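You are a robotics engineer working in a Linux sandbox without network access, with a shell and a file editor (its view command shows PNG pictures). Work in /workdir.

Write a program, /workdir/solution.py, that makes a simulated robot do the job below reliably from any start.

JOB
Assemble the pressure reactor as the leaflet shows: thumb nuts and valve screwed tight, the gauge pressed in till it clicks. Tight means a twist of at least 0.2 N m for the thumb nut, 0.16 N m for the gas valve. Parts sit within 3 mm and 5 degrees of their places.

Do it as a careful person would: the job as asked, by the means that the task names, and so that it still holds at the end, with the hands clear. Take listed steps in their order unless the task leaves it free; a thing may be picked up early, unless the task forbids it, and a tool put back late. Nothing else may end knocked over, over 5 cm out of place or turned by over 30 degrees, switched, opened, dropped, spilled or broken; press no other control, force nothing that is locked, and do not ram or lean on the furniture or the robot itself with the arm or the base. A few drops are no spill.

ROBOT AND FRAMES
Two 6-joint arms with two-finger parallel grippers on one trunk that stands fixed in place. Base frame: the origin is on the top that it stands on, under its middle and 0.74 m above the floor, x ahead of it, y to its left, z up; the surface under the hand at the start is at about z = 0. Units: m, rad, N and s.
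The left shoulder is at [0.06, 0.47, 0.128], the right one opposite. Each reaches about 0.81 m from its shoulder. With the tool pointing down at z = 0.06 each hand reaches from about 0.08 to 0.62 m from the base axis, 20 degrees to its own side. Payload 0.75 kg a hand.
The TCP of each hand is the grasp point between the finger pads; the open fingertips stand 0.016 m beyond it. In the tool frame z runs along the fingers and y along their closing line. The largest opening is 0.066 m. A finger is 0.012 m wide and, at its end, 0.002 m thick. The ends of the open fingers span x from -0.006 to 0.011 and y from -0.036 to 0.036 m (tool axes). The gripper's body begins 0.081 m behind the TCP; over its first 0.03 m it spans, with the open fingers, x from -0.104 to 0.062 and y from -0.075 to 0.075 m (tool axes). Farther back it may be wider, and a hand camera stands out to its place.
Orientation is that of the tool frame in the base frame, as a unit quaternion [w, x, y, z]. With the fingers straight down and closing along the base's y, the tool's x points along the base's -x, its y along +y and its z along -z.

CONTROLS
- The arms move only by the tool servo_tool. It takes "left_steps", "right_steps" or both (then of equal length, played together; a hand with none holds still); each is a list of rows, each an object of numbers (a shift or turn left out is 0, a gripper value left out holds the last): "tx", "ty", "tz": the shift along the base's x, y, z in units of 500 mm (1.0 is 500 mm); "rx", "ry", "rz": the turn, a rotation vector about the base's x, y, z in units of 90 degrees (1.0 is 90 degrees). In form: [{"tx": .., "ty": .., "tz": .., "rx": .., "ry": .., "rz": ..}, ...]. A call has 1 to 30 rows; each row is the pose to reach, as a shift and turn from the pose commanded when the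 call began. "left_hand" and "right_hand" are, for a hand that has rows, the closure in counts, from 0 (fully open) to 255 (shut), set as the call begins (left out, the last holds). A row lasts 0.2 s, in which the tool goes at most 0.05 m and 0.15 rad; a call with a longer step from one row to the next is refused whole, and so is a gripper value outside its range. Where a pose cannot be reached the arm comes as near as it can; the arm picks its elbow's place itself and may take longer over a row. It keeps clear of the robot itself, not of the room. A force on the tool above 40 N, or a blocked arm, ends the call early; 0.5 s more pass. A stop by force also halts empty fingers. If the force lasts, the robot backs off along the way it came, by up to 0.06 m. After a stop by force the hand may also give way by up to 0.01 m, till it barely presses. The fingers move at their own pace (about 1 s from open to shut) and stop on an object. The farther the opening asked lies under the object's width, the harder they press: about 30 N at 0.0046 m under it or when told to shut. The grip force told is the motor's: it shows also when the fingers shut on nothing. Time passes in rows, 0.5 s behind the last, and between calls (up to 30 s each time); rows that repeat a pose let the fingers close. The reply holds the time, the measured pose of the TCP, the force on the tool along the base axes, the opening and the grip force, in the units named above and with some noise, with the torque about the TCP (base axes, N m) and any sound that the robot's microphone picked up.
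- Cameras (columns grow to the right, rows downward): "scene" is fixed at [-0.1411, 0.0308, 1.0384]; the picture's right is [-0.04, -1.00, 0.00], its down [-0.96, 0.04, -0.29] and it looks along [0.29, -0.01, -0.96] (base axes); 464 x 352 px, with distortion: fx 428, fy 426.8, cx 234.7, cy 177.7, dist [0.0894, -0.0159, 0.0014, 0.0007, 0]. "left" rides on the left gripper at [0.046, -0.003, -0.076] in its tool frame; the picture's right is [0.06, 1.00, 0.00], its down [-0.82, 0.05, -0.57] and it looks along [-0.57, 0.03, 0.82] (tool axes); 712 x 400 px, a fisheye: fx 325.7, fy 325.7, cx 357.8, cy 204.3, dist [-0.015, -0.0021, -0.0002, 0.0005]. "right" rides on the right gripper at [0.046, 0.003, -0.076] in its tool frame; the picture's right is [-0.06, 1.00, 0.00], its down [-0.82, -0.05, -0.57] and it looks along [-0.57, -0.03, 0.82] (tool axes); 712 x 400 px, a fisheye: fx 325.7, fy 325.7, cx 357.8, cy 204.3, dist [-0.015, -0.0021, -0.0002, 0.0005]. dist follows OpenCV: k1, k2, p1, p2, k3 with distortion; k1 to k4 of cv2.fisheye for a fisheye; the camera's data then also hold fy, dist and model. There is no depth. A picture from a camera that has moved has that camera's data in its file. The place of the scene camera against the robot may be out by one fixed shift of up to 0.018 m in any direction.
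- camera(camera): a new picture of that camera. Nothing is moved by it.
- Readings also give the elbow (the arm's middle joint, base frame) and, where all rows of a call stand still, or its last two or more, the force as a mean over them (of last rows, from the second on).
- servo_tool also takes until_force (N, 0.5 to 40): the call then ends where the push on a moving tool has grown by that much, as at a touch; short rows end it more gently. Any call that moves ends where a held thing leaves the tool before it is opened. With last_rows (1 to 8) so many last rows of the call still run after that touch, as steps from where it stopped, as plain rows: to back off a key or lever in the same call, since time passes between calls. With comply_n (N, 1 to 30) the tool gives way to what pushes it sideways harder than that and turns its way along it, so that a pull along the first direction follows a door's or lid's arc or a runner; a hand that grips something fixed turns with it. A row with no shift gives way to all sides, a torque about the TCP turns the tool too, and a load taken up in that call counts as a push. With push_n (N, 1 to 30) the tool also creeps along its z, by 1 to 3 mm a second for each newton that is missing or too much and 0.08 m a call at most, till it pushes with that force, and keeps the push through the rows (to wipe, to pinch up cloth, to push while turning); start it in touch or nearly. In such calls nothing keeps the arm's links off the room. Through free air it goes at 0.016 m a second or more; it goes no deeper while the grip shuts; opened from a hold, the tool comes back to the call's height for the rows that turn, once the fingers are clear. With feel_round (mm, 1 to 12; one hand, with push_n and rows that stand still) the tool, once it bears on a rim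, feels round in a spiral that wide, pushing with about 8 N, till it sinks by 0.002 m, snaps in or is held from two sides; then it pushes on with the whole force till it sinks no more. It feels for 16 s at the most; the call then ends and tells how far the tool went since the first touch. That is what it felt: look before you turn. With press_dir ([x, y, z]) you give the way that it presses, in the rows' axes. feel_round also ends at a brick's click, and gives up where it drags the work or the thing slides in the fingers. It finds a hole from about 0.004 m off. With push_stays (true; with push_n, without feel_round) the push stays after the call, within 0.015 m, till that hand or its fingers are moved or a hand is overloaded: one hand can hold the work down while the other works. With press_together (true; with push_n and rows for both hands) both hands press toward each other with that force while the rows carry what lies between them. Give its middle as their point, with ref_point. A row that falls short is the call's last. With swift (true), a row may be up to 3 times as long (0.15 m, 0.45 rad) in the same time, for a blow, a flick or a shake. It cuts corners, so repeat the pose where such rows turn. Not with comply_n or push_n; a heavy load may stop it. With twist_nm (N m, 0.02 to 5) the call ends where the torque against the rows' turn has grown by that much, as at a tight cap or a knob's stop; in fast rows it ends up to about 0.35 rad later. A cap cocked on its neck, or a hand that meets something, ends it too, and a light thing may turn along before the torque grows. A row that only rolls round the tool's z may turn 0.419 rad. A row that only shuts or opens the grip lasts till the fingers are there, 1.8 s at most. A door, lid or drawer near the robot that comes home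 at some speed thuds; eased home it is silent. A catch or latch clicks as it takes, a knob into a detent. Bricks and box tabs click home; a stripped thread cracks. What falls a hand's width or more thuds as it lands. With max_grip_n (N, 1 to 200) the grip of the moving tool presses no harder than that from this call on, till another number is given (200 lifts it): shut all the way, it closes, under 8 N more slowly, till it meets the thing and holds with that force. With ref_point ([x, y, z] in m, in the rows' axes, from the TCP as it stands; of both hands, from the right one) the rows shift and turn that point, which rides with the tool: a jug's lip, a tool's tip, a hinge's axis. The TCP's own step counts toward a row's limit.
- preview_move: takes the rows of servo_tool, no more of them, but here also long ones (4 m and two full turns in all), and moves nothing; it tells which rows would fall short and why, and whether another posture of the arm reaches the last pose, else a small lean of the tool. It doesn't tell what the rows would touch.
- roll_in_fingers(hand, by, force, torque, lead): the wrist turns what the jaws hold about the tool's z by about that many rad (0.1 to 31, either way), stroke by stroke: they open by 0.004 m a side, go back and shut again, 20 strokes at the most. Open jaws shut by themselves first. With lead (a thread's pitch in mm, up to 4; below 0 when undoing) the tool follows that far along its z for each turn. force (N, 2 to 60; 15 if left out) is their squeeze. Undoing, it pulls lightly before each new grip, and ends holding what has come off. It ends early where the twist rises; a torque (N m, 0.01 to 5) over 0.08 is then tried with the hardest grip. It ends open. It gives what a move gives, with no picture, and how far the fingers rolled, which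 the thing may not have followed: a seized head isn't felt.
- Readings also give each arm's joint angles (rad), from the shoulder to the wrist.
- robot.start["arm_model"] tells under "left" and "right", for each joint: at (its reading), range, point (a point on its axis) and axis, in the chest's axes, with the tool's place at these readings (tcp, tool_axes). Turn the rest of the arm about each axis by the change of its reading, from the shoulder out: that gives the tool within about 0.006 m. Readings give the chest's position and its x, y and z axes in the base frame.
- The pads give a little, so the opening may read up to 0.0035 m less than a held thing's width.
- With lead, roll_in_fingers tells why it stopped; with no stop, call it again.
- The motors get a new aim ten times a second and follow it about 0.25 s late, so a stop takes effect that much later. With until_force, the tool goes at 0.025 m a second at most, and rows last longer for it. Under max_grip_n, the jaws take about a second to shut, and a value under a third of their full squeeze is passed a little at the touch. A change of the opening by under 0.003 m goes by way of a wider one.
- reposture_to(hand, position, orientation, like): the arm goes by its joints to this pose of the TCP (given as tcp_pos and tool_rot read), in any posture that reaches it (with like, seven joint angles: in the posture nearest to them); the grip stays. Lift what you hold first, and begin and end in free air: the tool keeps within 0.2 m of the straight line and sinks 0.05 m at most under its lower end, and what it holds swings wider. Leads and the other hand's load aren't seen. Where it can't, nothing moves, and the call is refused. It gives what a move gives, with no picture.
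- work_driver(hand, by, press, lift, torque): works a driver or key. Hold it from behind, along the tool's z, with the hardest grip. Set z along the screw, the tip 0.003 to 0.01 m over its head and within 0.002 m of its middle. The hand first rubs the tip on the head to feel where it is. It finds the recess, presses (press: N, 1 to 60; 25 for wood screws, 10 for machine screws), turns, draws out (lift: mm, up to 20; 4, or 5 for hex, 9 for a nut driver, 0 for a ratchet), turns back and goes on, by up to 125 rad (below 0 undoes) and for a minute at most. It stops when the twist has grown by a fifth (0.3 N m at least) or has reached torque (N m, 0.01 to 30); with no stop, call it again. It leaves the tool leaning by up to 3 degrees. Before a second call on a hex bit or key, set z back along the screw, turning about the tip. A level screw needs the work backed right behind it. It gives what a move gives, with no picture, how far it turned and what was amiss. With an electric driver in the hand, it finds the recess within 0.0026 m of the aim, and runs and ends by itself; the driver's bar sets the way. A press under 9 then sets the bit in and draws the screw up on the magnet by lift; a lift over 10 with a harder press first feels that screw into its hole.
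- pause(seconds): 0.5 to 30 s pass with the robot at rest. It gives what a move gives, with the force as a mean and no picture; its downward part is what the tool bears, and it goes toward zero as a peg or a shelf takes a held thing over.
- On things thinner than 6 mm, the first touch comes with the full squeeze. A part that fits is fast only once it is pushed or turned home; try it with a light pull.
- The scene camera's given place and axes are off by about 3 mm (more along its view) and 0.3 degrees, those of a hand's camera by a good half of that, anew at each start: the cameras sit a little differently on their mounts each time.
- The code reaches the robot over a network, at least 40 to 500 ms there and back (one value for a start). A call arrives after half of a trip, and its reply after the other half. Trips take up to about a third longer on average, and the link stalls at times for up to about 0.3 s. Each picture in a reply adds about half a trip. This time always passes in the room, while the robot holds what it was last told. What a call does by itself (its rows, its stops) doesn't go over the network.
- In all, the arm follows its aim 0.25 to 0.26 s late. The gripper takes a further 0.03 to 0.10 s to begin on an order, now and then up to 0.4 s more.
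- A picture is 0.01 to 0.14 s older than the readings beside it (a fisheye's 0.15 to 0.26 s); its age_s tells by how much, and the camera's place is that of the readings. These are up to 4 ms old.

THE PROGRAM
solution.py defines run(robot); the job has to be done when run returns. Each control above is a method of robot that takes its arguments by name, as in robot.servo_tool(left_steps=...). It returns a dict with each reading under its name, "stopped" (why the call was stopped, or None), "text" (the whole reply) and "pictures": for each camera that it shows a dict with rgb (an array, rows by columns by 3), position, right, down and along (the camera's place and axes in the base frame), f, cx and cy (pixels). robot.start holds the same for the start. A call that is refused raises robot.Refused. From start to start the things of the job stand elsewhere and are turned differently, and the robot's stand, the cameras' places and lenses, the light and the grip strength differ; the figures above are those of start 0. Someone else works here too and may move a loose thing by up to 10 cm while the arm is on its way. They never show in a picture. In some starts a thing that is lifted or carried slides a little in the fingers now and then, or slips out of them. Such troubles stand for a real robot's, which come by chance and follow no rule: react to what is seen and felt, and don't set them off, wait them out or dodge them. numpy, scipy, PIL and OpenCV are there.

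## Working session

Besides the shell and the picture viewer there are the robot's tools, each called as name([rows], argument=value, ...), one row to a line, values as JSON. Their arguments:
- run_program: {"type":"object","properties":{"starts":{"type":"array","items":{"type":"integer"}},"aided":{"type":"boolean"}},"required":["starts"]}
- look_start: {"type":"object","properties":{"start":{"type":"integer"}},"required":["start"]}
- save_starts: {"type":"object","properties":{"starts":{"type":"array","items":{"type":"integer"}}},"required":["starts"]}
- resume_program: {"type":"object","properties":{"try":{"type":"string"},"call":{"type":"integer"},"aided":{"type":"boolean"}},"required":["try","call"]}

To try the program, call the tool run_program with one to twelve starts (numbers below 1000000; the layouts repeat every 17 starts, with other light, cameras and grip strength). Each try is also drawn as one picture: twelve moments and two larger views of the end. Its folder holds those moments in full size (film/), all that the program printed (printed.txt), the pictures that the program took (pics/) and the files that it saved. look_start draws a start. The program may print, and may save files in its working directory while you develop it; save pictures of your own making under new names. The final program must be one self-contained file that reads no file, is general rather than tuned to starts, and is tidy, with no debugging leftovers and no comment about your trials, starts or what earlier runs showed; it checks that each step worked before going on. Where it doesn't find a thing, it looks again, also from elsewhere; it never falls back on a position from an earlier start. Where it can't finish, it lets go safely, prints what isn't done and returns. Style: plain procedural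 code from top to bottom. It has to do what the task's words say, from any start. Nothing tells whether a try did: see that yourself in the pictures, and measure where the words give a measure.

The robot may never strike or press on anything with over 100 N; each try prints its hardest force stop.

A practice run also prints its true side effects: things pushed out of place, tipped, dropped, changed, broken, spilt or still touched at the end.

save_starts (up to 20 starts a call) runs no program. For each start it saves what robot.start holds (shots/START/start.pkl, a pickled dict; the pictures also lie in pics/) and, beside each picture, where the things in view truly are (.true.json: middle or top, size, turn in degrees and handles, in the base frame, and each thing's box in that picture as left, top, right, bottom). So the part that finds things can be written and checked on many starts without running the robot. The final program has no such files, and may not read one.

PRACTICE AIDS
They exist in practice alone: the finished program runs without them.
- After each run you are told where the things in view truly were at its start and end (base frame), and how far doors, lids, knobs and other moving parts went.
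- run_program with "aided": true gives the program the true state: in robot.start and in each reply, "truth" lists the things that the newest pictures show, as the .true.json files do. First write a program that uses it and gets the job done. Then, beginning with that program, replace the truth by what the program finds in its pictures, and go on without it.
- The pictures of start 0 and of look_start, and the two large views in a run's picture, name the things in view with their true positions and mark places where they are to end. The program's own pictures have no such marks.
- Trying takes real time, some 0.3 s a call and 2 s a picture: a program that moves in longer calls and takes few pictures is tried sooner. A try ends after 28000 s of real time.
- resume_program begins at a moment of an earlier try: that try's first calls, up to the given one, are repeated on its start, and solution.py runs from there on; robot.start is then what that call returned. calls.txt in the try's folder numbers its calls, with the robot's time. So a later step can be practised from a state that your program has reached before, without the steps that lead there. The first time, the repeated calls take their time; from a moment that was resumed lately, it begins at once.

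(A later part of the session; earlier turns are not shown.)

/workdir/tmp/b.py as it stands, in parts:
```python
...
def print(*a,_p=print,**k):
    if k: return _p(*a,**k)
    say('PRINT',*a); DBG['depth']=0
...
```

run_program(starts=[200,201,202,203,204,205,206,207,208,209,210,211])

```text
start 200: the program ran to its end; ended at 1481 s after 996 calls; force stops 0; side effects: none; picture: runs/046_start200/film.png
truly, at the start (base frame, m): white liner middle [0.507, 0.189, 0.046], turned -171.0 degrees; liner lid middle [0.3, 0.355, 0.008], turned 93.0 degrees; red gasket middle [0.253, 0.158, 0.029], turned -95.0 degrees; reactor head middle [0.363, 0.148, 0.041], turned -95.0 degrees; thumb nut middle [0.197, 0.013, 0.016], turned -50.0 degrees; thumb nut middle [0.315, 0.033, 0.016], turned -130.0 degrees; thumb nut middle [0.363, 0.037, 0.016], turned -49.0 degrees; thumb nut middle [0.412, -0.041, 0.016], turned 45.0 degrees; gas valve middle [0.176, -0.169, 0.042], turned 87.0 degrees; pressure gauge middle [0.443, -0.138, 0.038], turned -154.0 degrees; parts board middle [0.318, 0.152, 0.016], turned -95.0 degrees; parts board middle [0.171, -0.238, 0.012], turned -114.0 degrees; leaflet middle [0.584, -0.14, 0.133], turned -90.0 degrees
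truly, at the end (base frame, m): reactor head middle [0.334, -0.059, 0.139], turned 180.0 degrees; thumb nut middle [0.364, -0.031, 0.142], turned -82.0 degrees; thumb nut middle [0.306, -0.031, 0.142], turned -159.0 degrees; thumb nut middle [0.364, -0.089, 0.142], turned -81.0 degrees; thumb nut middle [0.306, -0.089, 0.142], turned 18.0 degrees; gas valve middle [0.335, -0.067, 0.18], turned -84.0 degrees; pressure gauge middle [0.334, -0.059, 0.236], turned -89.0 degrees; parts board middle [0.171, -0.238, 0.012], turned -114.0 degrees; yellow sample tube middle [0.307, -0.565, 0.101], turned -90.0 degrees; parts board middle [0.318, 0.152, 0.016], turned -95.0 degrees; green sample tube middle [0.359, -0.565, 0.101], turned -90.0 degrees; red sample tube middle [0.411, -0.565, 0.101], turned -90.0 degrees; tube holder middle [0.385, -0.565, 0.026], turned -90.0 degrees; blue sample tube middle [0.463, -0.565, 0.101], turned -90.0 degrees
The reactor is assembled.

start 201: the program ran to its end; ended at 2088 s after 1210 calls; force stops 0; side effects: none; picture: runs/046_start201/film.png
truly, at the start (base frame, m): white liner middle [0.218, 0.326, 0.046], turned -33.0 degrees; liner lid middle [0.392, 0.235, 0.008], turned 104.0 degrees; red gasket middle [0.125, 0.186, 0.029], turned -105.0 degrees; reactor head middle [0.231, 0.158, 0.041], turned -105.0 degrees; thumb nut middle [0.25, -0.235, 0.028], turned 24.0 degrees; thumb nut middle [0.197, -0.369, 0.016], turned 137.0 degrees; thumb nut middle [0.142, -0.162, 0.016], turned 142.0 degrees; thumb nut middle [0.356, -0.143, 0.016], turned -176.0 degrees; gas valve middle [0.145, 0.031, 0.03], turned -74.0 degrees; pressure gauge middle [0.019, -0.338, 0.031], turned 152.0 degrees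; leaflet middle [0.484, -0.14, 0.133], turned -90.0 degrees; parts board middle [0.188, 0.169, 0.016], turned -105.0 degrees; parts board middle [0.209, -0.265, 0.012], turned -91.0 degrees
truly, at the end (base frame, m): reactor head middle [0.235, -0.059, 0.139], turned 89.0 degrees; thumb nut middle [0.264, -0.031, 0.142], turned 20.0 degrees; thumb nut middle [0.264, -0.089, 0.142], turned 133.0 degrees; thumb nut middle [0.206, -0.031, 0.142], turned 124.0 degrees; thumb nut middle [0.206, -0.089, 0.142], turned 167.0 degrees; gas valve middle [0.237, -0.067, 0.18], turned -73.0 degrees; pressure gauge middle [0.235, -0.059, 0.236], turned -91.0 degrees; parts board middle [0.209, -0.265, 0.012], turned -91.0 degrees; parts board middle [0.188, 0.169, 0.016], turned -105.0 degrees; yellow sample tube middle [0.207, -0.565, 0.101], turned -90.0 degrees; green sample tube middle [0.259, -0.565, 0.101], turned -90.0 degrees; red sample tube middle [0.311, -0.565, 0.101], turned -90.0 degrees; blue sample tube middle [0.363, -0.565, 0.101], turned -90.0 degrees; tube holder middle [0.285, -0.565, 0.026], turned -90.0 degrees; leaflet middle [0.484, -0.14, 0.133], turned -90.0 degrees
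Setback: the gauge didn't go in.
Setback: the gauge can't be put in as it is held.
The reactor is assembled.

start 202: the program ran to its end; ended at 870 s after 451 calls; force stops 1, the hardest at 40 N; side effects: none; picture: runs/046_start202/film.png
truly, at the start (base frame, m): white liner middle [0.51, 0.324, 0.046], turned 79.0 degrees; liner lid middle [0.504, 0.217, 0.008], turned 148.0 degrees; red gasket middle [0.224, 0.189, 0.029], turned -98.0 degrees; reactor head middle [0.333, 0.175, 0.041], turned -97.0 degrees; thumb nut middle [0.338, -0.303, 0.016], turned -111.0 degrees; thumb nut middle [0.385, -0.124, 0.016], turned -164.0 degrees; thumb nut middle [0.154, -0.038, 0.013], turned 17.0 degrees; thumb nut middle [0.387, -0.262, 0.028], turned -155.0 degrees; gas valve middle [0.17, -0.278, 0.03], turned -141.0 degrees; pressure gauge middle [0.274, 0.082, 0.011], turned -96.0 degrees; parts board middle [0.289, 0.18, 0.016], turned -98.0 degrees; parts board middle [0.315, -0.21, 0.012], turned -90.0 degrees; leaflet middle [0.555, -0.147, 0.133], turned -89.0 degrees; yellow sample tube middle [0.307, -0.515, 0.101], turned -90.0 degrees; green sample tube middle [0.359, -0.515, 0.101], turned -90.0 degrees
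truly, at the end (base frame, m): reactor head middle [0.334, -0.011, 0.139], turned -90.0 degrees; thumb nut middle [0.364, 0.019, 0.142], turned -172.0 degrees; thumb nut middle [0.306, -0.039, 0.15], turned -150.0 degrees; thumb nut middle [0.306, 0.019, 0.15], turned -78.0 degrees; thumb nut middle [0.364, -0.039, 0.15], turned -128.0 degrees; gas valve middle [0.17, -0.278, 0.03], turned -141.0 degrees; pressure gauge middle [0.274, 0.082, 0.011], turned -96.0 degrees; yellow sample tube middle [0.307, -0.515, 0.101], turned -90.0 degrees; parts board middle [0.289, 0.18, 0.016], turned -98.0 degrees; parts board middle [0.315, -0.21, 0.012], turned -90.0 degrees; green sample tube middle [0.359, -0.515, 0.101], turned -90.0 degrees; red sample tube middle [0.411, -0.515, 0.101], turned -90.0 degrees; blue sample tube middle [0.463, -0.515, 0.101], turned -90.0 degrees; tube holder middle [0.385, -0.515, 0.026], turned -90.0 degrees; leaflet middle [0.555, -0.147, 0.133], turned -89.0 degrees
Setback: the left wrist was held up.
Setback: the left arm was held up on its way.
Setback: the left arm was held up on its way.
Setback: the left arm was held up on its way.
Setback: the left arm was held up on its way.
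Setback: the left arm was held up on its way.
Setback: the left arm was held up on its way.
Setback: the left arm was held up on its way.
Setback: the left arm was held up on its way.
Setback: the left arm was held up on its way.
Not done: screwing down the first nut; screwing down the second nut; screwing down the third nut; screwing down the fourth nut; tightening the first nut; tightening the second nut; tightening the third nut; tightening the fourth nut; putting on the valve; tightening the valve; pressing in the gauge.

start 203: the program ran to its end; ended at 1311 s after 544 calls; force stops 0; side effects: none; picture: runs/046_start203/film.png
truly, at the start (base frame, m): white liner middle [0.312, 0.311, 0.046], turned -107.0 degrees; liner lid middle [0.033, 0.333, 0.008], turned -86.0 degrees; red gasket middle [0.058, 0.189, 0.029], turned -86.0 degrees; reactor head middle [0.168, 0.197, 0.041], turned -86.0 degrees; thumb nut middle [0.157, 0.081, 0.016], turned 94.0 degrees; thumb nut middle [0.196, -0.239, 0.028], turned 65.0 degrees; gas valve middle [0.096, -0.053, 0.03], turned -13.0 degrees; pressure gauge middle [0.038, -0.244, 0.011], turned -117.0 degrees; red sample tube middle [0.311, -0.513, 0.101], turned -90.0 degrees; green sample tube middle [0.259, -0.515, 0.101], turned -90.0 degrees; blue sample tube middle [0.363, -0.515, 0.101], turned -90.0 degrees; yellow sample tube middle [0.207, -0.516, 0.101], turned -90.0 degrees; tube holder middle [0.285, -0.515, 0.026], turned -90.0 degrees; parts board middle [0.241, -0.238, 0.012], turned -120.0 degrees; parts board middle [0.123, 0.194, 0.016], turned -86.0 degrees; leaflet middle [0.484, -0.8, 0.133], turned -90.0 degrees
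truly, at the end (base frame, m): white liner middle [0.235, -0.01, 0.078], turned -168.0 degrees; liner lid middle [0.028, 0.385, 0.008], turned -77.0 degrees; red gasket middle [0.058, 0.189, 0.029], turned -86.0 degrees; reactor head middle [0.168, 0.197, 0.041], turned -86.0 degrees; thumb nut middle [0.157, 0.081, 0.016], turned 94.0 degrees; thumb nut middle [0.196, -0.239, 0.028], turned 65.0 degrees; thumb nut middle [0.058, -0.202, 0.016], turned 22.0 degrees; thumb nut middle [0.041, -0.078, 0.016], turned 175.0 degrees; gas valve middle [0.096, -0.053, 0.03], turned -13.0 degrees; pressure gauge middle [0.037, -0.245, 0.011], turned -117.0 degrees; yellow sample tube middle [0.207, -0.516, 0.101], turned -90.0 degrees; green sample tube middle [0.259, -0.515, 0.101], turned -90.0 degrees; parts board middle [0.241, -0.238, 0.012], turned -120.0 degrees; parts board middle [0.123, 0.194, 0.016], turned -86.0 degrees; red sample tube middle [0.311, -0.513, 0.101], turned -90.0 degrees; blue sample tube middle [0.363, -0.515, 0.101], turned -90.0 degrees
Setback: the fingers missed the lid.
Setback: the lid wasn't found.
Setback: the lid wasn't found.
Setback: the lid wasn't found.
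Setback: the fingers missed the lid.
Setback: the lid wasn't found.
Setback: the lid wasn't found.
Setback: the lid wasn't found.
Setback: the lid wasn't found.
Setback: the lid wasn't found.
Not done: putting on the lid; putting on the gasket; putting on the head; putting on the first nut; putting on the second nut; putting on the third nut; putting on the fourth nut; screwing down the first nut; screwing down the second nut; screwing down the third nut; screwing down the fourth nut; tightening the first nut; tightening the second nut; tightening the third nut; tightening the fourth nut; putting on the valve; tightening the valve; pressing in the gauge.

start 204: the program ran to its end; ended at 1505 s after 884 calls; force stops 0; side effects: none; picture: runs/046_start204/film.png
truly, at the start (base frame, m): white liner middle [0.181, 0.33, 0.046], turned 105.0 degrees; liner lid middle [0.477, 0.231, 0.008], turned 62.0 degrees; red gasket middle [0.142, 0.156, 0.029], turned -86.0 degrees; reactor head middle [0.252, 0.164, 0.041], turned -86.0 degrees; thumb nut middle [0.086, -0.203, 0.016], turned -143.0 degrees; thumb nut middle [0.208, -0.339, 0.016], turned -116.0 degrees; thumb nut middle [0.147, 0.04, 0.016], turned 89.0 degrees; thumb nut middle [0.268, 0.029, 0.016], turned 33.0 degrees; gas valve middle [0.119, -0.143, 0.03], turned 107.0 degrees; pressure gauge middle [0.177, -0.368, 0.019], turned -23.0 degrees; leaflet middle [0.474, -0.203, 0.133], turned -88.0 degrees; parts board middle [0.207, 0.16, 0.016], turned -86.0 degrees; parts board middle [0.215, -0.26, 0.012], turned -90.0 degrees
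truly, at the end (base frame, m): reactor head middle [0.235, -0.06, 0.139], turned 1.0 degrees; thumb nut middle [0.264, -0.031, 0.142], turned -174.0 degrees; thumb nut middle [0.264, -0.089, 0.142], turned -119.0 degrees; thumb nut middle [0.206, -0.089, 0.142], turned 59.0 degrees; thumb nut middle [0.206, -0.031, 0.142], turned 33.0 degrees; gas valve middle [0.242, -0.064, 0.18], turned -31.0 degrees; pressure gauge middle [0.235, -0.06, 0.236], turned -91.0 degrees; parts board middle [0.215, -0.26, 0.012], turned -90.0 degrees; yellow sample tube middle [0.207, -0.565, 0.101], turned -90.0 degrees; parts board middle [0.207, 0.16, 0.016], turned -86.0 degrees; green sample tube middle [0.259, -0.565, 0.101], turned -90.0 degrees; red sample tube middle [0.311, -0.565, 0.101], turned -90.0 degrees; blue sample tube middle [0.363, -0.565, 0.101], turned -90.0 degrees; leaflet middle [0.474, -0.203, 0.133], turned -88.0 degrees; tube holder middle [0.285, -0.565, 0.026], turned -90.0 degrees
Setback: the fingers missed the fourth nut.
Setback: the gauge isn't where it was.
The reactor is assembled.

start 205: the program ran to its end; ended at 1604 s after 948 calls; force stops 0; side effects: none; picture: runs/046_start205/film.png
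truly, at the start (base frame, m): white liner middle [0.364, 0.25, 0.046], turned 63.0 degrees; liner lid middle [0.244, 0.348, 0.008], turned 44.0 degrees; red gasket middle [0.109, 0.204, 0.029], turned -83.0 degrees; reactor head middle [0.219, 0.216, 0.041], turned -83.0 degrees; thumb nut middle [0.373, -0.093, 0.016], turned -71.0 degrees; thumb nut middle [0.076, -0.29, 0.016], turned 150.0 degrees; thumb nut middle [0.255, -0.22, 0.028], turned 149.0 degrees; thumb nut middle [0.136, 0.022, 0.016], turned -170.0 degrees; gas valve middle [0.331, -0.211, 0.03], turned 162.0 degrees; pressure gauge middle [0.193, -0.283, 0.038], turned -22.0 degrees; leaflet middle [0.505, -0.022, 0.133], turned -91.0 degrees; parts board middle [0.18, -0.202, 0.012], turned -66.0 degrees; parts board middle [0.174, 0.211, 0.016], turned -83.0 degrees; green sample tube middle [0.309, -0.515, 0.101], turned -90.0 degrees; red sample tube middle [0.361, -0.515, 0.101], turned -90.0 degrees; yellow sample tube middle [0.257, -0.515, 0.101], turned -90.0 degrees
truly, at the end (base frame, m): reactor head middle [0.284, -0.011, 0.139], turned 180.0 degrees; thumb nut middle [0.314, 0.019, 0.142], turned -103.0 degrees; thumb nut middle [0.256, 0.019, 0.142], turned 44.0 degrees; thumb nut middle [0.314, -0.039, 0.142], turned 129.0 degrees; thumb nut middle [0.256, -0.039, 0.142], turned 144.0 degrees; gas valve middle [0.288, -0.018, 0.18], turned -66.0 degrees; pressure gauge middle [0.284, -0.011, 0.236], turned -91.0 degrees; parts board middle [0.174, 0.211, 0.016], turned -83.0 degrees; yellow sample tube middle [0.257, -0.515, 0.101], turned -90.0 degrees; parts board middle [0.18, -0.202, 0.012], turned -66.0 degrees; green sample tube middle [0.309, -0.515, 0.101], turned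 -90.0 degrees; red sample tube middle [0.361, -0.515, 0.101], turned -90.0 degrees; blue sample tube middle [0.413, -0.515, 0.101], turned -90.0 degrees; tube holder middle [0.335, -0.515, 0.026], turned -90.0 degrees
The reactor is assembled.

start 206: the program ran to its end; ended at 1051 s after 564 calls; force stops 19, the hardest at 56 N; side effects: none; picture: runs/046_start206/film.png
truly, at the start (base frame, m): white liner middle [0.395, 0.383, 0.046], turned 78.0 degrees; liner lid middle [0.259, 0.453, 0.008], turned -63.0 degrees; red gasket middle [0.137, 0.251, 0.029], turned -76.0 degrees; reactor head middle [0.244, 0.278, 0.041], turned -76.0 degrees; thumb nut middle [0.389, 0.154, 0.016], turned 154.0 degrees; thumb nut middle [0.186, 0.046, 0.016], turned -145.0 degrees; thumb nut middle [0.336, 0.009, 0.016], turned -149.0 degrees; thumb nut middle [0.09, -0.012, 0.016], turned -80.0 degrees; gas valve middle [0.332, -0.201, 0.042], turned 20.0 degrees; pressure gauge middle [0.25, 0.012, 0.038], turned -17.0 degrees; green sample tube middle [0.309, -0.415, 0.101], turned -90.0 degrees; yellow sample tube middle [0.257, -0.415, 0.101], turned -90.0 degrees; red sample tube middle [0.361, -0.415, 0.101], turned -90.0 degrees; blue sample tube middle [0.413, -0.415, 0.101], turned -90.0 degrees; tube holder middle [0.335, -0.415, 0.026], turned -90.0 degrees; parts board middle [0.2, 0.267, 0.016], turned -76.0 degrees
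truly, at the end (base frame, m): reactor head middle [0.286, 0.089, 0.139], turned -90.0 degrees; thumb nut middle [0.314, 0.119, 0.142], turned 135.0 degrees; thumb nut middle [0.314, 0.061, 0.142], turned -179.0 degrees; thumb nut middle [0.256, 0.119, 0.149], turned -71.0 degrees; thumb nut middle [0.256, 0.061, 0.142], turned -69.0 degrees; gas valve middle [0.332, -0.201, 0.042], turned 20.0 degrees; pressure gauge middle [0.25, 0.012, 0.038], turned -17.0 degrees; yellow sample tube middle [0.257, -0.415, 0.101], turned -90.0 degrees; green sample tube middle [0.309, -0.415, 0.101], turned -90.0 degrees; parts board middle [0.2, 0.267, 0.016], turned -76.0 degrees; red sample tube middle [0.361, -0.415, 0.101], turned -90.0 degrees; blue sample tube middle [0.413, -0.415, 0.101], turned -90.0 degrees; tube holder middle [0.335, -0.415, 0.026], turned -90.0 degrees; parts board middle [0.286, -0.149, 0.012], turned -86.0 degrees
Setback: the left wrist was held up.
Setback: the left arm was held up on its way.
Setback: the left arm was held up on its way.
Setback: the left arm was held up on its way.
Setback: the left arm was held up on its way.
Setback: the left arm was held up on its way.
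Setback: the left arm was held up on its way.
Setback: the left arm was held up on its way.
Setback: the left arm was held up on its way.
Setback: the left arm was held up on its way.
Not done: screwing down the fourth nut; tightening the first nut; tightening the second nut; tightening the third nut; tightening the fourth nut; putting on the valve; tightening the valve; pressing in the gauge.

start 207: the program ran to its end; ended at 1683 s after 926 calls; force stops 0; side effects: none; picture: runs/046_start207/film.png
truly, at the start (base frame, m): white liner middle [0.225, 0.3, 0.046], turned -64.0 degrees; liner lid middle [0.454, 0.258, 0.008], turned -37.0 degrees; red gasket middle [0.25, 0.14, 0.029], turned -90.0 degrees; reactor head middle [0.36, 0.14, 0.041], turned -90.0 degrees; thumb nut middle [0.22, 0.043, 0.016], turned 39.0 degrees; thumb nut middle [0.29, -0.361, 0.028], turned 62.0 degrees; thumb nut middle [0.141, -0.126, 0.016], turned 29.0 degrees; thumb nut middle [0.455, -0.332, 0.016], turned -164.0 degrees; gas valve middle [0.125, -0.211, 0.02], turned 146.0 degrees; pressure gauge middle [0.385, -0.247, 0.038], turned 22.0 degrees; parts board middle [0.315, 0.14, 0.016], turned -90.0 degrees; parts board middle [0.249, -0.28, 0.012], turned -114.0 degrees; leaflet middle [0.584, -0.14, 0.133], turned -90.0 degrees
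truly, at the end (base frame, m): reactor head middle [0.334, -0.059, 0.139], turned 180.0 degrees; thumb nut middle [0.306, -0.031, 0.142], turned -7.0 degrees; thumb nut middle [0.364, -0.031, 0.142], turned 81.0 degrees; thumb nut middle [0.306, -0.089, 0.142], turned -12.0 degrees; thumb nut middle [0.364, -0.089, 0.142], turned -149.0 degrees; gas valve middle [0.342, -0.062, 0.18], turned -21.0 degrees; pressure gauge middle [0.334, -0.059, 0.236], turned -92.0 degrees; parts board middle [0.249, -0.28, 0.012], turned -114.0 degrees; yellow sample tube middle [0.307, -0.565, 0.101], turned -90.0 degrees; parts board middle [0.315, 0.14, 0.016], turned -90.0 degrees; green sample tube middle [0.359, -0.565, 0.101], turned -90.0 degrees; red sample tube middle [0.411, -0.565, 0.101], turned -90.0 degrees; blue sample tube middle [0.463, -0.565, 0.101], turned -90.0 degrees; tube holder middle [0.385, -0.565, 0.026], turned -90.0 degrees
Setback: the lid isn't where it was.
The reactor is assembled.

start 208: the program ran to its end; ended at 1670 s after 914 calls; force stops 0; side effects: none; picture: runs/046_start208/film.png
truly, at the start (base frame, m): white liner middle [0.379, 0.097, 0.046], turned -11.0 degrees; liner lid middle [0.057, 0.295, 0.008], turned 80.0 degrees; red gasket middle [0.165, 0.272, 0.029], turned -84.0 degrees; reactor head middle [0.275, 0.284, 0.041], turned -84.0 degrees; thumb nut middle [0.187, -0.017, 0.016], turned -78.0 degrees; thumb nut middle [0.1, -0.01, 0.016], turned 83.0 degrees; thumb nut middle [0.344, -0.221, 0.016], turned -156.0 degrees; thumb nut middle [0.2, -0.084, 0.028], turned -131.0 degrees; gas valve middle [0.36, 0.028, 0.03], turned -113.0 degrees; pressure gauge middle [0.159, 0.083, 0.038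], turned -10.0 degrees; parts board middle [0.265, -0.11, 0.012], turned -90.0 degrees; leaflet middle [0.522, 0.004, 0.133], turned -90.0 degrees; parts board middle [0.23, 0.279, 0.016], turned -84.0 degrees; yellow sample tube middle [0.257, -0.415, 0.101], turned -90.0 degrees; green sample tube middle [0.309, -0.415, 0.101], turned -90.0 degrees; red sample tube middle [0.361, -0.415, 0.101], turned -90.0 degrees
truly, at the end (base frame, m): reactor head middle [0.284, 0.09, 0.139], turned -90.0 degrees; thumb nut middle [0.256, 0.119, 0.142], turned -78.0 degrees; thumb nut middle [0.314, 0.119, 0.142], turned 83.0 degrees; thumb nut middle [0.256, 0.061, 0.142], turned -83.0 degrees; thumb nut middle [0.314, 0.061, 0.142], turned -132.0 degrees; gas valve middle [0.282, 0.083, 0.18], turned -103.0 degrees; pressure gauge middle [0.284, 0.09, 0.236], turned -90.0 degrees; yellow sample tube middle [0.257, -0.415, 0.101], turned -90.0 degrees; green sample tube middle [0.309, -0.415, 0.101], turned -90.0 degrees; parts board middle [0.23, 0.28, 0.016], turned -84.0 degrees; red sample tube middle [0.361, -0.415, 0.101], turned -90.0 degrees; blue sample tube middle [0.413, -0.415, 0.101], turned -90.0 degrees; tube holder middle [0.335, -0.415, 0.026], turned -90.0 degrees; parts board middle [0.265, -0.11, 0.012], turned -90.0 degrees
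The reactor is assembled.

start 209: the program ran to its end; ended at 1956 s after 999 calls; force stops 0; side effects: none; picture: runs/046_start209/film.png
truly, at the start (base frame, m): white liner middle [0.464, 0.234, 0.046], turned 25.0 degrees; liner lid middle [0.132, 0.091, 0.008], turned 98.0 degrees; red gasket middle [0.226, 0.169, 0.029], turned -85.0 degrees; reactor head middle [0.336, 0.178, 0.041], turned -85.0 degrees; thumb nut middle [0.297, -0.293, 0.016], turned -8.0 degrees; thumb nut middle [0.249, -0.118, 0.016], turned 41.0 degrees; thumb nut middle [0.142, 0.055, 0.016], turned -165.0 degrees; thumb nut middle [0.109, -0.254, 0.016], turned 8.0 degrees; gas valve middle [0.358, -0.05, 0.03], turned 160.0 degrees; pressure gauge middle [0.252, -0.187, 0.05], turned -137.0 degrees; parts board middle [0.291, 0.174, 0.016], turned -85.0 degrees; leaflet middle [0.534, -0.09, 0.133], turned -90.0 degrees; parts board middle [0.265, -0.21, 0.012], turned -90.0 degrees; green sample tube middle [0.309, -0.515, 0.101], turned -90.0 degrees; red sample tube middle [0.361, -0.515, 0.101], turned -90.0 degrees; yellow sample tube middle [0.257, -0.515, 0.101], turned -90.0 degrees
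truly, at the end (base frame, m): reactor head middle [0.285, -0.01, 0.139], turned 180.0 degrees; thumb nut middle [0.314, -0.039, 0.142], turned -11.0 degrees; thumb nut middle [0.256, -0.039, 0.142], turned 44.0 degrees; thumb nut middle [0.256, 0.019, 0.142], turned 175.0 degrees; thumb nut middle [0.314, 0.019, 0.142], turned -106.0 degrees; gas valve middle [0.293, -0.01, 0.18], turned -2.0 degrees; pressure gauge middle [0.285, -0.01, 0.236], turned -90.0 degrees; yellow sample tube middle [0.257, -0.515, 0.101], turned -90.0 degrees; green sample tube middle [0.309, -0.515, 0.101], turned -90.0 degrees; parts board middle [0.265, -0.21, 0.012], turned -90.0 degrees; parts board middle [0.291, 0.174, 0.016], turned -85.0 degrees; red sample tube middle [0.361, -0.515, 0.101], turned -90.0 degrees; blue sample tube middle [0.413, -0.515, 0.101], turned -90.0 degrees; tube holder middle [0.335, -0.515, 0.026], turned -90.0 degrees
Setback: a part slipped out of the fingers.
Setback: the lid isn't where it was.
The reactor is assembled.

start 210: the program ran to its end; ended at 1733 s after 894 calls; force stops 0; side effects: none; picture: runs/046_start210/film.png
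truly, at the start (base frame, m): white liner middle [0.413, 0.19, 0.046], turned -85.0 degrees; liner lid middle [0.093, -0.063, 0.008], turned -161.0 degrees; red gasket middle [0.149, 0.139, 0.029], turned -88.0 degrees; reactor head middle [0.259, 0.142, 0.041], turned -88.0 degrees; thumb nut middle [0.354, -0.014, 0.016], turned 145.0 degrees; thumb nut middle [0.06, -0.314, 0.016], turned -107.0 degrees; thumb nut middle [0.181, -0.138, 0.016], turned 18.0 degrees; thumb nut middle [0.147, -0.235, 0.028], turned -97.0 degrees; gas valve middle [0.129, -0.016, 0.03], turned 110.0 degrees; pressure gauge middle [0.065, -0.209, 0.038], turned -131.0 degrees; leaflet middle [0.484, -0.14, 0.133], turned -90.0 degrees; parts board middle [0.214, 0.141, 0.016], turned -88.0 degrees; parts board middle [0.227, -0.214, 0.012], turned -86.0 degrees
truly, at the end (base frame, m): reactor head middle [0.234, -0.06, 0.139], turned 180.0 degrees; thumb nut middle [0.206, -0.031, 0.142], turned 130.0 degrees; thumb nut middle [0.264, -0.089, 0.142], turned -168.0 degrees; thumb nut middle [0.206, -0.089, 0.142], turned 80.0 degrees; thumb nut middle [0.264, -0.031, 0.142], turned -113.0 degrees; gas valve middle [0.237, -0.067, 0.18], turned -66.0 degrees; pressure gauge middle [0.234, -0.06, 0.236], turned -91.0 degrees; parts board middle [0.227, -0.214, 0.012], turned -86.0 degrees; yellow sample tube middle [0.207, -0.565, 0.101], turned -90.0 degrees; parts board middle [0.214, 0.141, 0.016], turned -88.0 degrees; green sample tube middle [0.259, -0.565, 0.101], turned -90.0 degrees; red sample tube middle [0.311, -0.565, 0.101], turned -90.0 degrees; blue sample tube middle [0.363, -0.565, 0.101], turned -90.0 degrees; tube holder middle [0.285, -0.565, 0.026], turned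 -90.0 degrees; leaflet middle [0.484, -0.14, 0.133], turned -90.0 degrees
The reactor is assembled.

start 211: the program ran to its end; ended at 1420 s after 854 calls; force stops 0; side effects: none; picture: runs/046_start211/film.png
truly, at the start (base frame, m): white liner middle [0.326, 0.353, 0.046], turned 154.0 degrees; liner lid middle [0.315, 0.257, 0.008], turned -111.0 degrees; red gasket middle [0.18, 0.099, 0.029], turned -78.0 degrees; reactor head middle [0.288, 0.122, 0.041], turned -78.0 degrees; thumb nut middle [0.4, -0.292, 0.016], turned 157.0 degrees; thumb nut middle [0.118, -0.194, 0.016], turned 57.0 degrees; thumb nut middle [0.402, -0.112, 0.016], turned 118.0 degrees; thumb nut middle [0.162, -0.04, 0.016], turned 73.0 degrees; gas valve middle [0.336, -0.392, 0.03], turned -155.0 degrees; pressure gauge middle [0.106, -0.255, 0.038], turned -53.0 degrees; parts board middle [0.244, 0.113, 0.016], turned -78.0 degrees; parts board middle [0.265, -0.26, 0.012], turned -90.0 degrees; leaflet middle [0.534, -0.14, 0.133], turned -90.0 degrees; green sample tube middle [0.309, -0.565, 0.101], turned -90.0 degrees; red sample tube middle [0.361, -0.565, 0.101], turned -90.0 degrees; yellow sample tube middle [0.257, -0.565, 0.101], turned -90.0 degrees
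truly, at the end (base frame, m): reactor head middle [0.285, -0.06, 0.139], turned -1.0 degrees; thumb nut middle [0.256, -0.089, 0.142], turned 176.0 degrees; thumb nut middle [0.314, -0.089, 0.142], turned 11.0 degrees; thumb nut middle [0.314, -0.031, 0.142], turned 94.0 degrees; thumb nut middle [0.256, -0.031, 0.142], turned 28.0 degrees; gas valve middle [0.286, -0.068, 0.18], turned -83.0 degrees; pressure gauge middle [0.285, -0.06, 0.236], turned -88.0 degrees; parts board middle [0.265, -0.26, 0.012], turned -90.0 degrees; yellow sample tube middle [0.257, -0.565, 0.101], turned -90.0 degrees; green sample tube middle [0.309, -0.565, 0.101], turned -90.0 degrees; parts board middle [0.244, 0.113, 0.016], turned -78.0 degrees; red sample tube middle [0.361, -0.565, 0.101], turned -90.0 degrees; blue sample tube middle [0.413, -0.565, 0.101], turned -90.0 degrees; tube holder middle [0.335, -0.565, 0.026], turned -90.0 degrees; leaflet middle [0.534, -0.14, 0.133], turned -90.0 degrees
The reactor is assembled.
```

```bash
cd /workdir; ls runs/046_start202 runs/046_start202/film; ls runs/046_start202/pics | tail -5; tail -75 runs/046_start202/calls.txt | cut -c1-250
```

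```text
runs/046_start202:
calls.txt
film
film.png
pics
printed.txt
solution.py

runs/046_start202/film:
00_0s.png
01_29s.png
02_73s.png
03_130s.png
04_170s.png
05_211s.png
06_279s.png
07_350s.png
08_435s.png
09_544s.png
10_715s.png
11_870s.png
376_left.png
377_right.json
377_right.png
382_left.json
382_left.png
377 740.3 s servo_tool
378 744.5 s servo_tool
379 745.5 s servo_tool
380 747.0 s servo_tool
381 751.1 s servo_tool
382 752.2 s servo_tool
383 753.2 s servo_tool
384 754.7 s servo_tool
385 756.0 s servo_tool
386 759.8 s servo_tool
387 760.8 s servo_tool
388 762.1 s servo_tool
389 766.2 s servo_tool
390 767.5 s servo_tool
391 768.5 s servo_tool
392 770.0 s servo_tool
393 771.2 s servo_tool
394 774.6 s servo_tool
395 775.8 s servo_tool
396 777.1 s servo_tool
397 778.4 s servo_tool
398 779.6 s servo_tool
399 780.6 s servo_tool
400 781.9 s servo_tool
401 785.4 s servo_tool
402 787.3 s servo_tool
403 789.1 s pause
404 790.1 s reposture_to
405 792.2 s servo_tool
406 793.4 s reposture_to
407 795.4 s servo_tool
408 797.3 s pause
409 798.4 s reposture_to
410 800.5 s servo_tool
411 801.6 s reposture_to
412 803.7 s servo_tool
413 805.5 s pause
414 806.6 s reposture_to
415 808.7 s servo_tool
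416 809.8 s reposture_to
417 811.9 s servo_tool
418 813.8 s pause
419 815.0 s reposture_to
420 817.1 s servo_tool
421 818.2 s reposture_to
422 820.2 s servo_tool
423 822.1 s pause
424 823.1 s reposture_to
425 825.2 s servo_tool
426 826.3 s reposture_to
427 828.4 s servo_tool
428 830.2 s pause
429 831.3 s reposture_to
430 833.4 s servo_tool
431 834.5 s reposture_to
432 836.5 s servo_tool
433 838.4 s pause
434 839.5 s reposture_to
435 841.5 s servo_tool
436 842.6 s reposture_to
437 844.6 s servo_tool
438 846.5 s pause
439 847.6 s reposture_to
440 849.6 s servo_tool
441 850.7 s reposture_to
442 852.8 s servo_tool
443 854.6 s pause
444 855.7 s reposture_to
445 857.9 s servo_tool
446 859.0 s reposture_to
447 861.1 s servo_tool
448 862.9 s pause
449 864.0 s reposture_to
450 868.5 s servo_tool
451 869.9 s servo_tool
```

View /workdir/runs/046_start202/film.png

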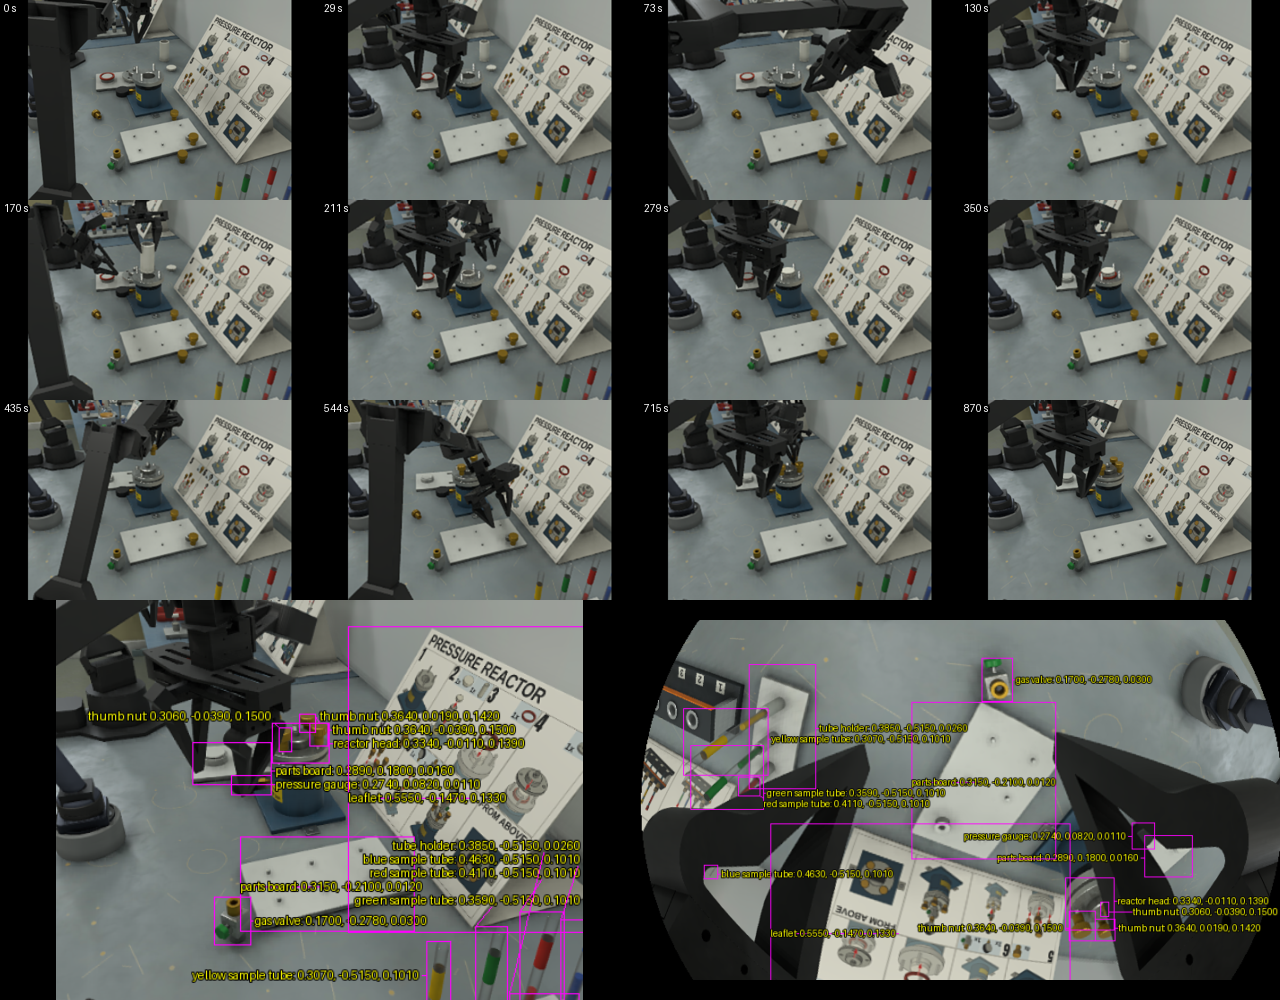

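```bash
cd /workdir; tail -80 runs/046_start206/calls.txt | awk '{printf "%s:%s%s ", $1,$2,substr($4,1,1)}'; ls runs/046_start206/pics | tail -4; cat runs/046_start206/pics/$(ls runs/046_start206/pics | grep json | tail -1); cat tmp/b.py; cat tmp/dbg.py | head -120
```

```text
485:908.6s 486:912.5s 487:913.9s 488:915.0s 489:918.1s 490:919.3s 491:920.4s 492:921.6s 493:922.7s 494:923.6s 495:924.8s 496:926.4s 497:926.6c 498:926.9c 499:931.9s 500:932.1c 501:938.7s 502:938.9c 503:939.3c 504:943.8s 505:950.6s 506:956.3s 507:956.5c 508:958.2s 509:959.6s 510:960.8s 511:965.3s 512:966.2s 513:967.8s 514:972.0s 515:973.4s 516:975.1p 517:976.0r 518:978.0s 519:979.4r 520:981.2s 521:983.0p 522:983.9r 523:985.7s 524:986.6r 525:988.5s 526:990.2p 527:991.2r 528:993.0s 529:994.0r 530:995.8s 531:997.5p 532:998.5r 533:1000.4s 534:1001.8r 535:1003.6s 536:1005.4p 537:1006.3r 538:1008.1s 539:1009.1r 540:1011.0s 541:1012.7p 542:1013.7r 543:1015.6s 544:1016.5r 545:1018.4s 546:1020.1p 547:1021.1r 548:1022.9s 549:1023.9r 550:1025.8s 551:1027.5p 552:1028.5r 553:1030.4s 554:1031.8r 555:1033.7s 556:1035.4p 557:1036.3r 558:1038.2s 559:1039.6r 560:1041.5s 561:1043.3p 562:1044.2r 563:1049.4s 564:1051.0s 550_left.json
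550_left.png
555_left.json
555_left.png
{"position": [0.2672, 0.0735, 0.2699], "right": [-0.9913, -0.1317, -0.0089], "down": [-0.1098, 0.7855, 0.6091], "along": [-0.0732, 0.6048, -0.7931], "f": 325.7, "cx": 357.8, "cy": 204.3, "fy": 325.7, "dist": [-0.015, -0.0021, -0.0002, 0.0005], "model": "fisheye", "age_s": 0.21}_run=run
def print(*a,_p=print,**k):
    if k: return _p(*a,**k)
    say('PRINT',*a); DBG['depth']=0
hook('attempt',lambda r,s,*a:(say('STEP',s.__name__,a,r),'reactor' in STATE and checkpoint((s.__name__,*a))))
def run(robot):
    try: _run(Proxy(robot))
    except Exception: say(traceback.format_exc())
# ---- development hooks (not part of the final program)
import pickle,time,traceback,copy,os
np.set_printoptions(linewidth=220,suppress=True,precision=2)
FL=open('log.txt','w',buffering=1); PK=open('views.pkl','wb'); DBG=dict(n=0,v=0,truth=None,depth=0); FT=open('fits.pkl','wb'); CK=open('ck.pkl','wb')
def say(*a): print('%d t%.0f c%.0f'%(DBG['n'],STATE.get('reply',{}).get('time',0),time.process_time()),*a,file=FL)
def mm(v): return (np.asarray(v)*1e3).round(1)
def sound(r): return [l[:200] for l in r['text'].split('\n') if not l.startswith(('left_','right_','chest','time','left joints','right joints','stops so far'))]
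class Proxy:
    def __init__(s,r): s.r=r; s.Refused=r.Refused; s.start=r.start
    def __getattr__(s,k):
        def f(**kw):
            r=getattr(s.r,k)(**kw); DBG['n']+=1; DBG['truth']=r.get('truth')
            if k not in('camera',) and sound(r): say('TEXT',k,sound(r))
            return r
        return f
def hook(name,after=None,before=None):
    f=globals()[name]
    def g(*a,**k):
        if before: before(*a,**k)
        try: r=f(*a,**k)
        except Setback as e:
            if not getattr(e,'said',0): say('SETBACK in',name,e); e.said=1
            raise
        if after: after(r,*a,**k)
        return r
    g.__name__=name; globals()[name]=g
def _ph(v,h):
    v['truth']=DBG['truth']; v['n']=DBG['v']; v['call']=DBG['n']; DBG['v']+=1
    pickle.dump(dict(v,rgb=cv2.imencode('.png',v['rgb'])[1]),PK); PK.flush()
hook('photograph',_ph)
def strip(t): return {k:v for k,v in t.items() if k in('kind','pose','doubt','match','shown','error','tally')}
def _f0(things,views,blurs,others=()):
    DBG['f0']=[strip(t) for t in things],[(v['n'],v['pose'],v.get('doubt')) for v in views]
def _f1(r,things,views,blurs,others=()):
    if DBG.get('finding'): return
    pickle.dump(dict(call=DBG['n'],t0=DBG['f0'][0],v0=DBG['f0'][1],t1=[strip(t) for t in things],v1=[v['pose'] for v in views],blurs=blurs,others=[strip(t) for t in others],seated=dict(SEATED),cal=(LENS,MOUNT,ERRORS,GAIN,LOAD)),FT); FT.flush(); DBG['k']=DBG.get('k',-1)+1
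    say('  fit#%d'%DBG['k'],[v['n'] for v in views],*['%s m%.2f n%d d%s r%s e%s'%(t['kind'],t['match'],t['shown'],mm(middle(t)-middle(u)),(rotvec(t['pose']@inverse(u['pose']))/DEG).round(1),mm(t['error'][3:])) for t,u in zip(things,DBG['f0'][0])])
hook('fit',_f1,_f0)
hook('find',lambda r,k,*a:(DBG.update(finding=0),say('find',k,r and (mm(middle(r)),round(tilt(r['pose'])/DEG),round(float(r['match']),2)),all_true(k) if 'reactor' in STATE and DBG['n']>50 else '')),lambda *a:DBG.update(finding=1))
hook('plan_shove',lambda r,n:say('DRAG',n,r[0],mm(r[1][:3,3]),round(tilt(r[1]@DOWN)/DEG),mm(r[2]),mm(r[3])))
hook('plan',lambda r,n:say('PLAN',n,None) if r[0] is None else say('PLAN',n,r[0]['hand'],'w',mm(r[0]['width']),'open',mm(r[0]['opening']),'slant',round(tilt(r[0]['tool']@DOWN)/DEG),'at',mm(middle(THINGS[n])),'relay',None if r[1] is None else (mm(r[1][:3,3]),round(tilt(r[1])/DEG))))
def rel(h):
    t=HELD[h]
    if not t: return ''
    n=[k for k,v in THINGS.items() if v is t][0]; T=inverse(seat_of(n))@t['pose']
    return 'seat %s tilt %.1f'%(mm(T[:3,3]),tilt(T)/DEG) if norm(T[:2,3])<.03 else ''
def _gl(r,h,T,*a,**k):
    if not DBG['depth']: say('  glide',h,mm(difference(tool(h),T)[3:]),rel(h),STATE['reply'][h+'_contact_force'],mm(OPENING[h]),'' if r else 'CUT')
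hook('glide',_gl)
def _se(r,h,T,across=0,height=0,point=(0,0,0)):
    n=DBG['n']-DBG['depth']; DBG['depth']=0; e=-miss_at(h,T,point); say('  settle',h,n,mm(e[3:]),(e[:3]/DEG).round(1),rel(h),STATE['reply'][h+'_contact_force'])
hook('settle',_se,lambda *a,**k:DBG.update(depth=DBG['n']))
hook('grip',lambda r,h,w:say('  grip',h,mm(OPENING[h]),mm(w),STATE['reply'][h+'_grip_force'],r))
hook('travel',lambda r,h,g,**k:say('  travel',h,mm(tool(h)[:3,3]),mm(difference(forward(h,JOINTS[h]),forward(h,g))[3:])) if THINGS else 0)
hook('measure',lambda r,h,n,c:say('MEASURE',n,rel(h)))
hook('inspect',lambda T,h,n,*a,**k:say('INSPECT',n,None,true_of(n)) if T is None else say('INSPECT',n,mm(T[:3,3]),'tilt %.1f yaw %.1f'%(tilt(T)/DEG,yaw(T)/DEG),true_of(n)))
for _n in('pick','insert','put_down','search','put_on'): hook(_n,None,lambda *a,_n=_n:say(_n.upper(),*[x for x in a if isinstance(x,str)]))
KEEP='THINGS FURNITURE SEATED LENS MOUNT ERRORS GAIN LOAD HELD COMMAND REACHED BIAS WAY IN_STEP TURNED'.split()
def checkpoint(tag):
    pickle.dump(dict(tag=tag,n=DBG['n'],level=STATE['level'],anchor=STATE['reactor'],shape=SHAPES['reactor'],**{k:globals()[k] for k in KEEP+[k for k in('PROGRESS',) if k in globals()]}),CK); CK.flush(); say('CHECKPOINT',tag)
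def loadall(f):
    o=[]; f=open(f,'rb')
    while True:
        try: o.append(pickle.load(f))
        except EOFError: return o
def restore(run,n):
    c=[c for c in loadall('/workdir/runs/%s/ck.pkl'%run) if c['n']==n][-1]
    for k in [k for k in KEEP if k in c]: globals()[k].clear(); globals()[k].update(c[k])
    STATE['reactor']=c.get('anchor',THINGS['reactor']['pose'])
    STATE['level']=c['level']; SHAPES['reactor']=c['shape']; DBG['n']=n
MV=open('mov.pkl','wb')
def _s0(h,aims,**k): DBG['s0']=(JOINTS[h],COMMAND[h],BIAS[h],h in IN_STEP)
def _s1(r,h,aims,**k):
    R=STATE['reply']; pickle.dump(dict(n=DBG['n'],h=h,q0=DBG['s0'][0],c0=DBG['s0'][1],bias=DBG['s0'][2],instep=DBG['s0'][3],aims=np.array(aims),q=JOINTS[h],ok=r,load=LOAD[h],opt=k,force=R[h+'_contact_force'],torque=R[h+'_wrist_torque'],t=R['time'],touching=DBG.get('touching')),MV); MV.flush()
hook('send',_s1,_s0)
hook('drive',None,lambda h,p,touching=False,**k:DBG.update(touching=touching))

def true_of(n):
    w={'nut':'thumb nut','valve':'gas valve','gauge':'pressure gauge','head':'reactor head','lid':'liner lid','liner':'white liner','gasket':'red gasket'}[kind_of(n)]
    T=[t for t in DBG['truth'] or [] if t['name']==w]
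    if not T: return ''
    t=min(T,key=lambda t:norm(np.array(t['centre'][:2])-seat_of(n)[:2,3])); return 'TRUE %s %s yaw %s tilt %s z %s'%(n,t['centre'],t['yaw'],t['tilt'],t['foot_top_z'])
def _sp(r,h,a,drop=0,**k):
    n=DBG.get('name'); say('  spin %.2f felt %.3f lag %.2f turned %.1f'%(a,twist_felt(h),SIGN[h]*(COMMAND[h]-JOINTS[h])[5]/DEG,TURNED[n]),mm((inverse(seat_of(n))@tool(h)@shift(0,0,.016))[:3,3]),STATE['reply'][h+'_contact_force'],mm(OPENING[h]),true_of(n),true_of('head')[-28:])
hook('spin',_sp)
hook('screw',None,lambda n,t:(DBG.update(name=n),say('SCREW',n,t)))
def _nu(r,h,T,*a,**k):
    if not DBG['depth']: say('    nudge',rel(h),STATE['reply'][h+'_contact_force'],HELD[h] and true_of([k for k,v in THINGS.items() if v is HELD[h]][0]))
hook('nudge',_nu)
WORD={'nut':'thumb nut','valve':'gas valve','gauge':'pressure gauge','head':'reactor head','lid':'liner lid','liner':'white liner','gasket':'red gasket'}
def all_true(k): return 'TRUE %s'%[(t['centre'],t['tilt']) for t in DBG['truth'] or [] if t['name']==WORD.get(k)]
```

View /workdir/runs/046_start206/film.png

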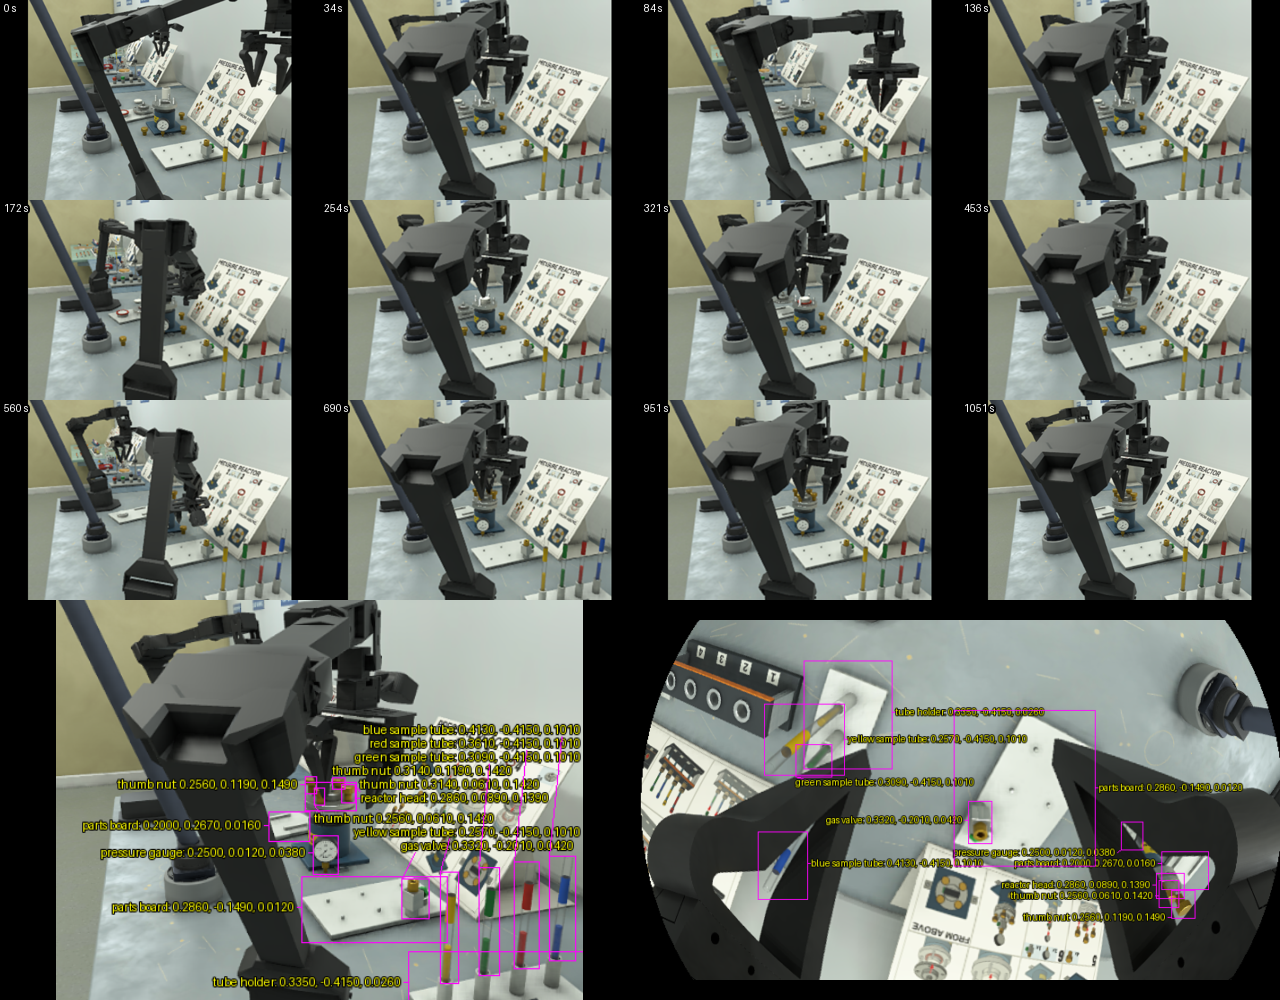

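```bash
cd /workdir && cp solution.py tmp/sol046.py && cat > solution.py <<'E'
def run(robot):
    print(robot.start["text"])
    print(robot.pause(seconds=1)["text"])
    robot.camera(camera="left"); robot.camera(camera="scene"); robot.camera(camera="right")
E
```

```text
(no output)
```

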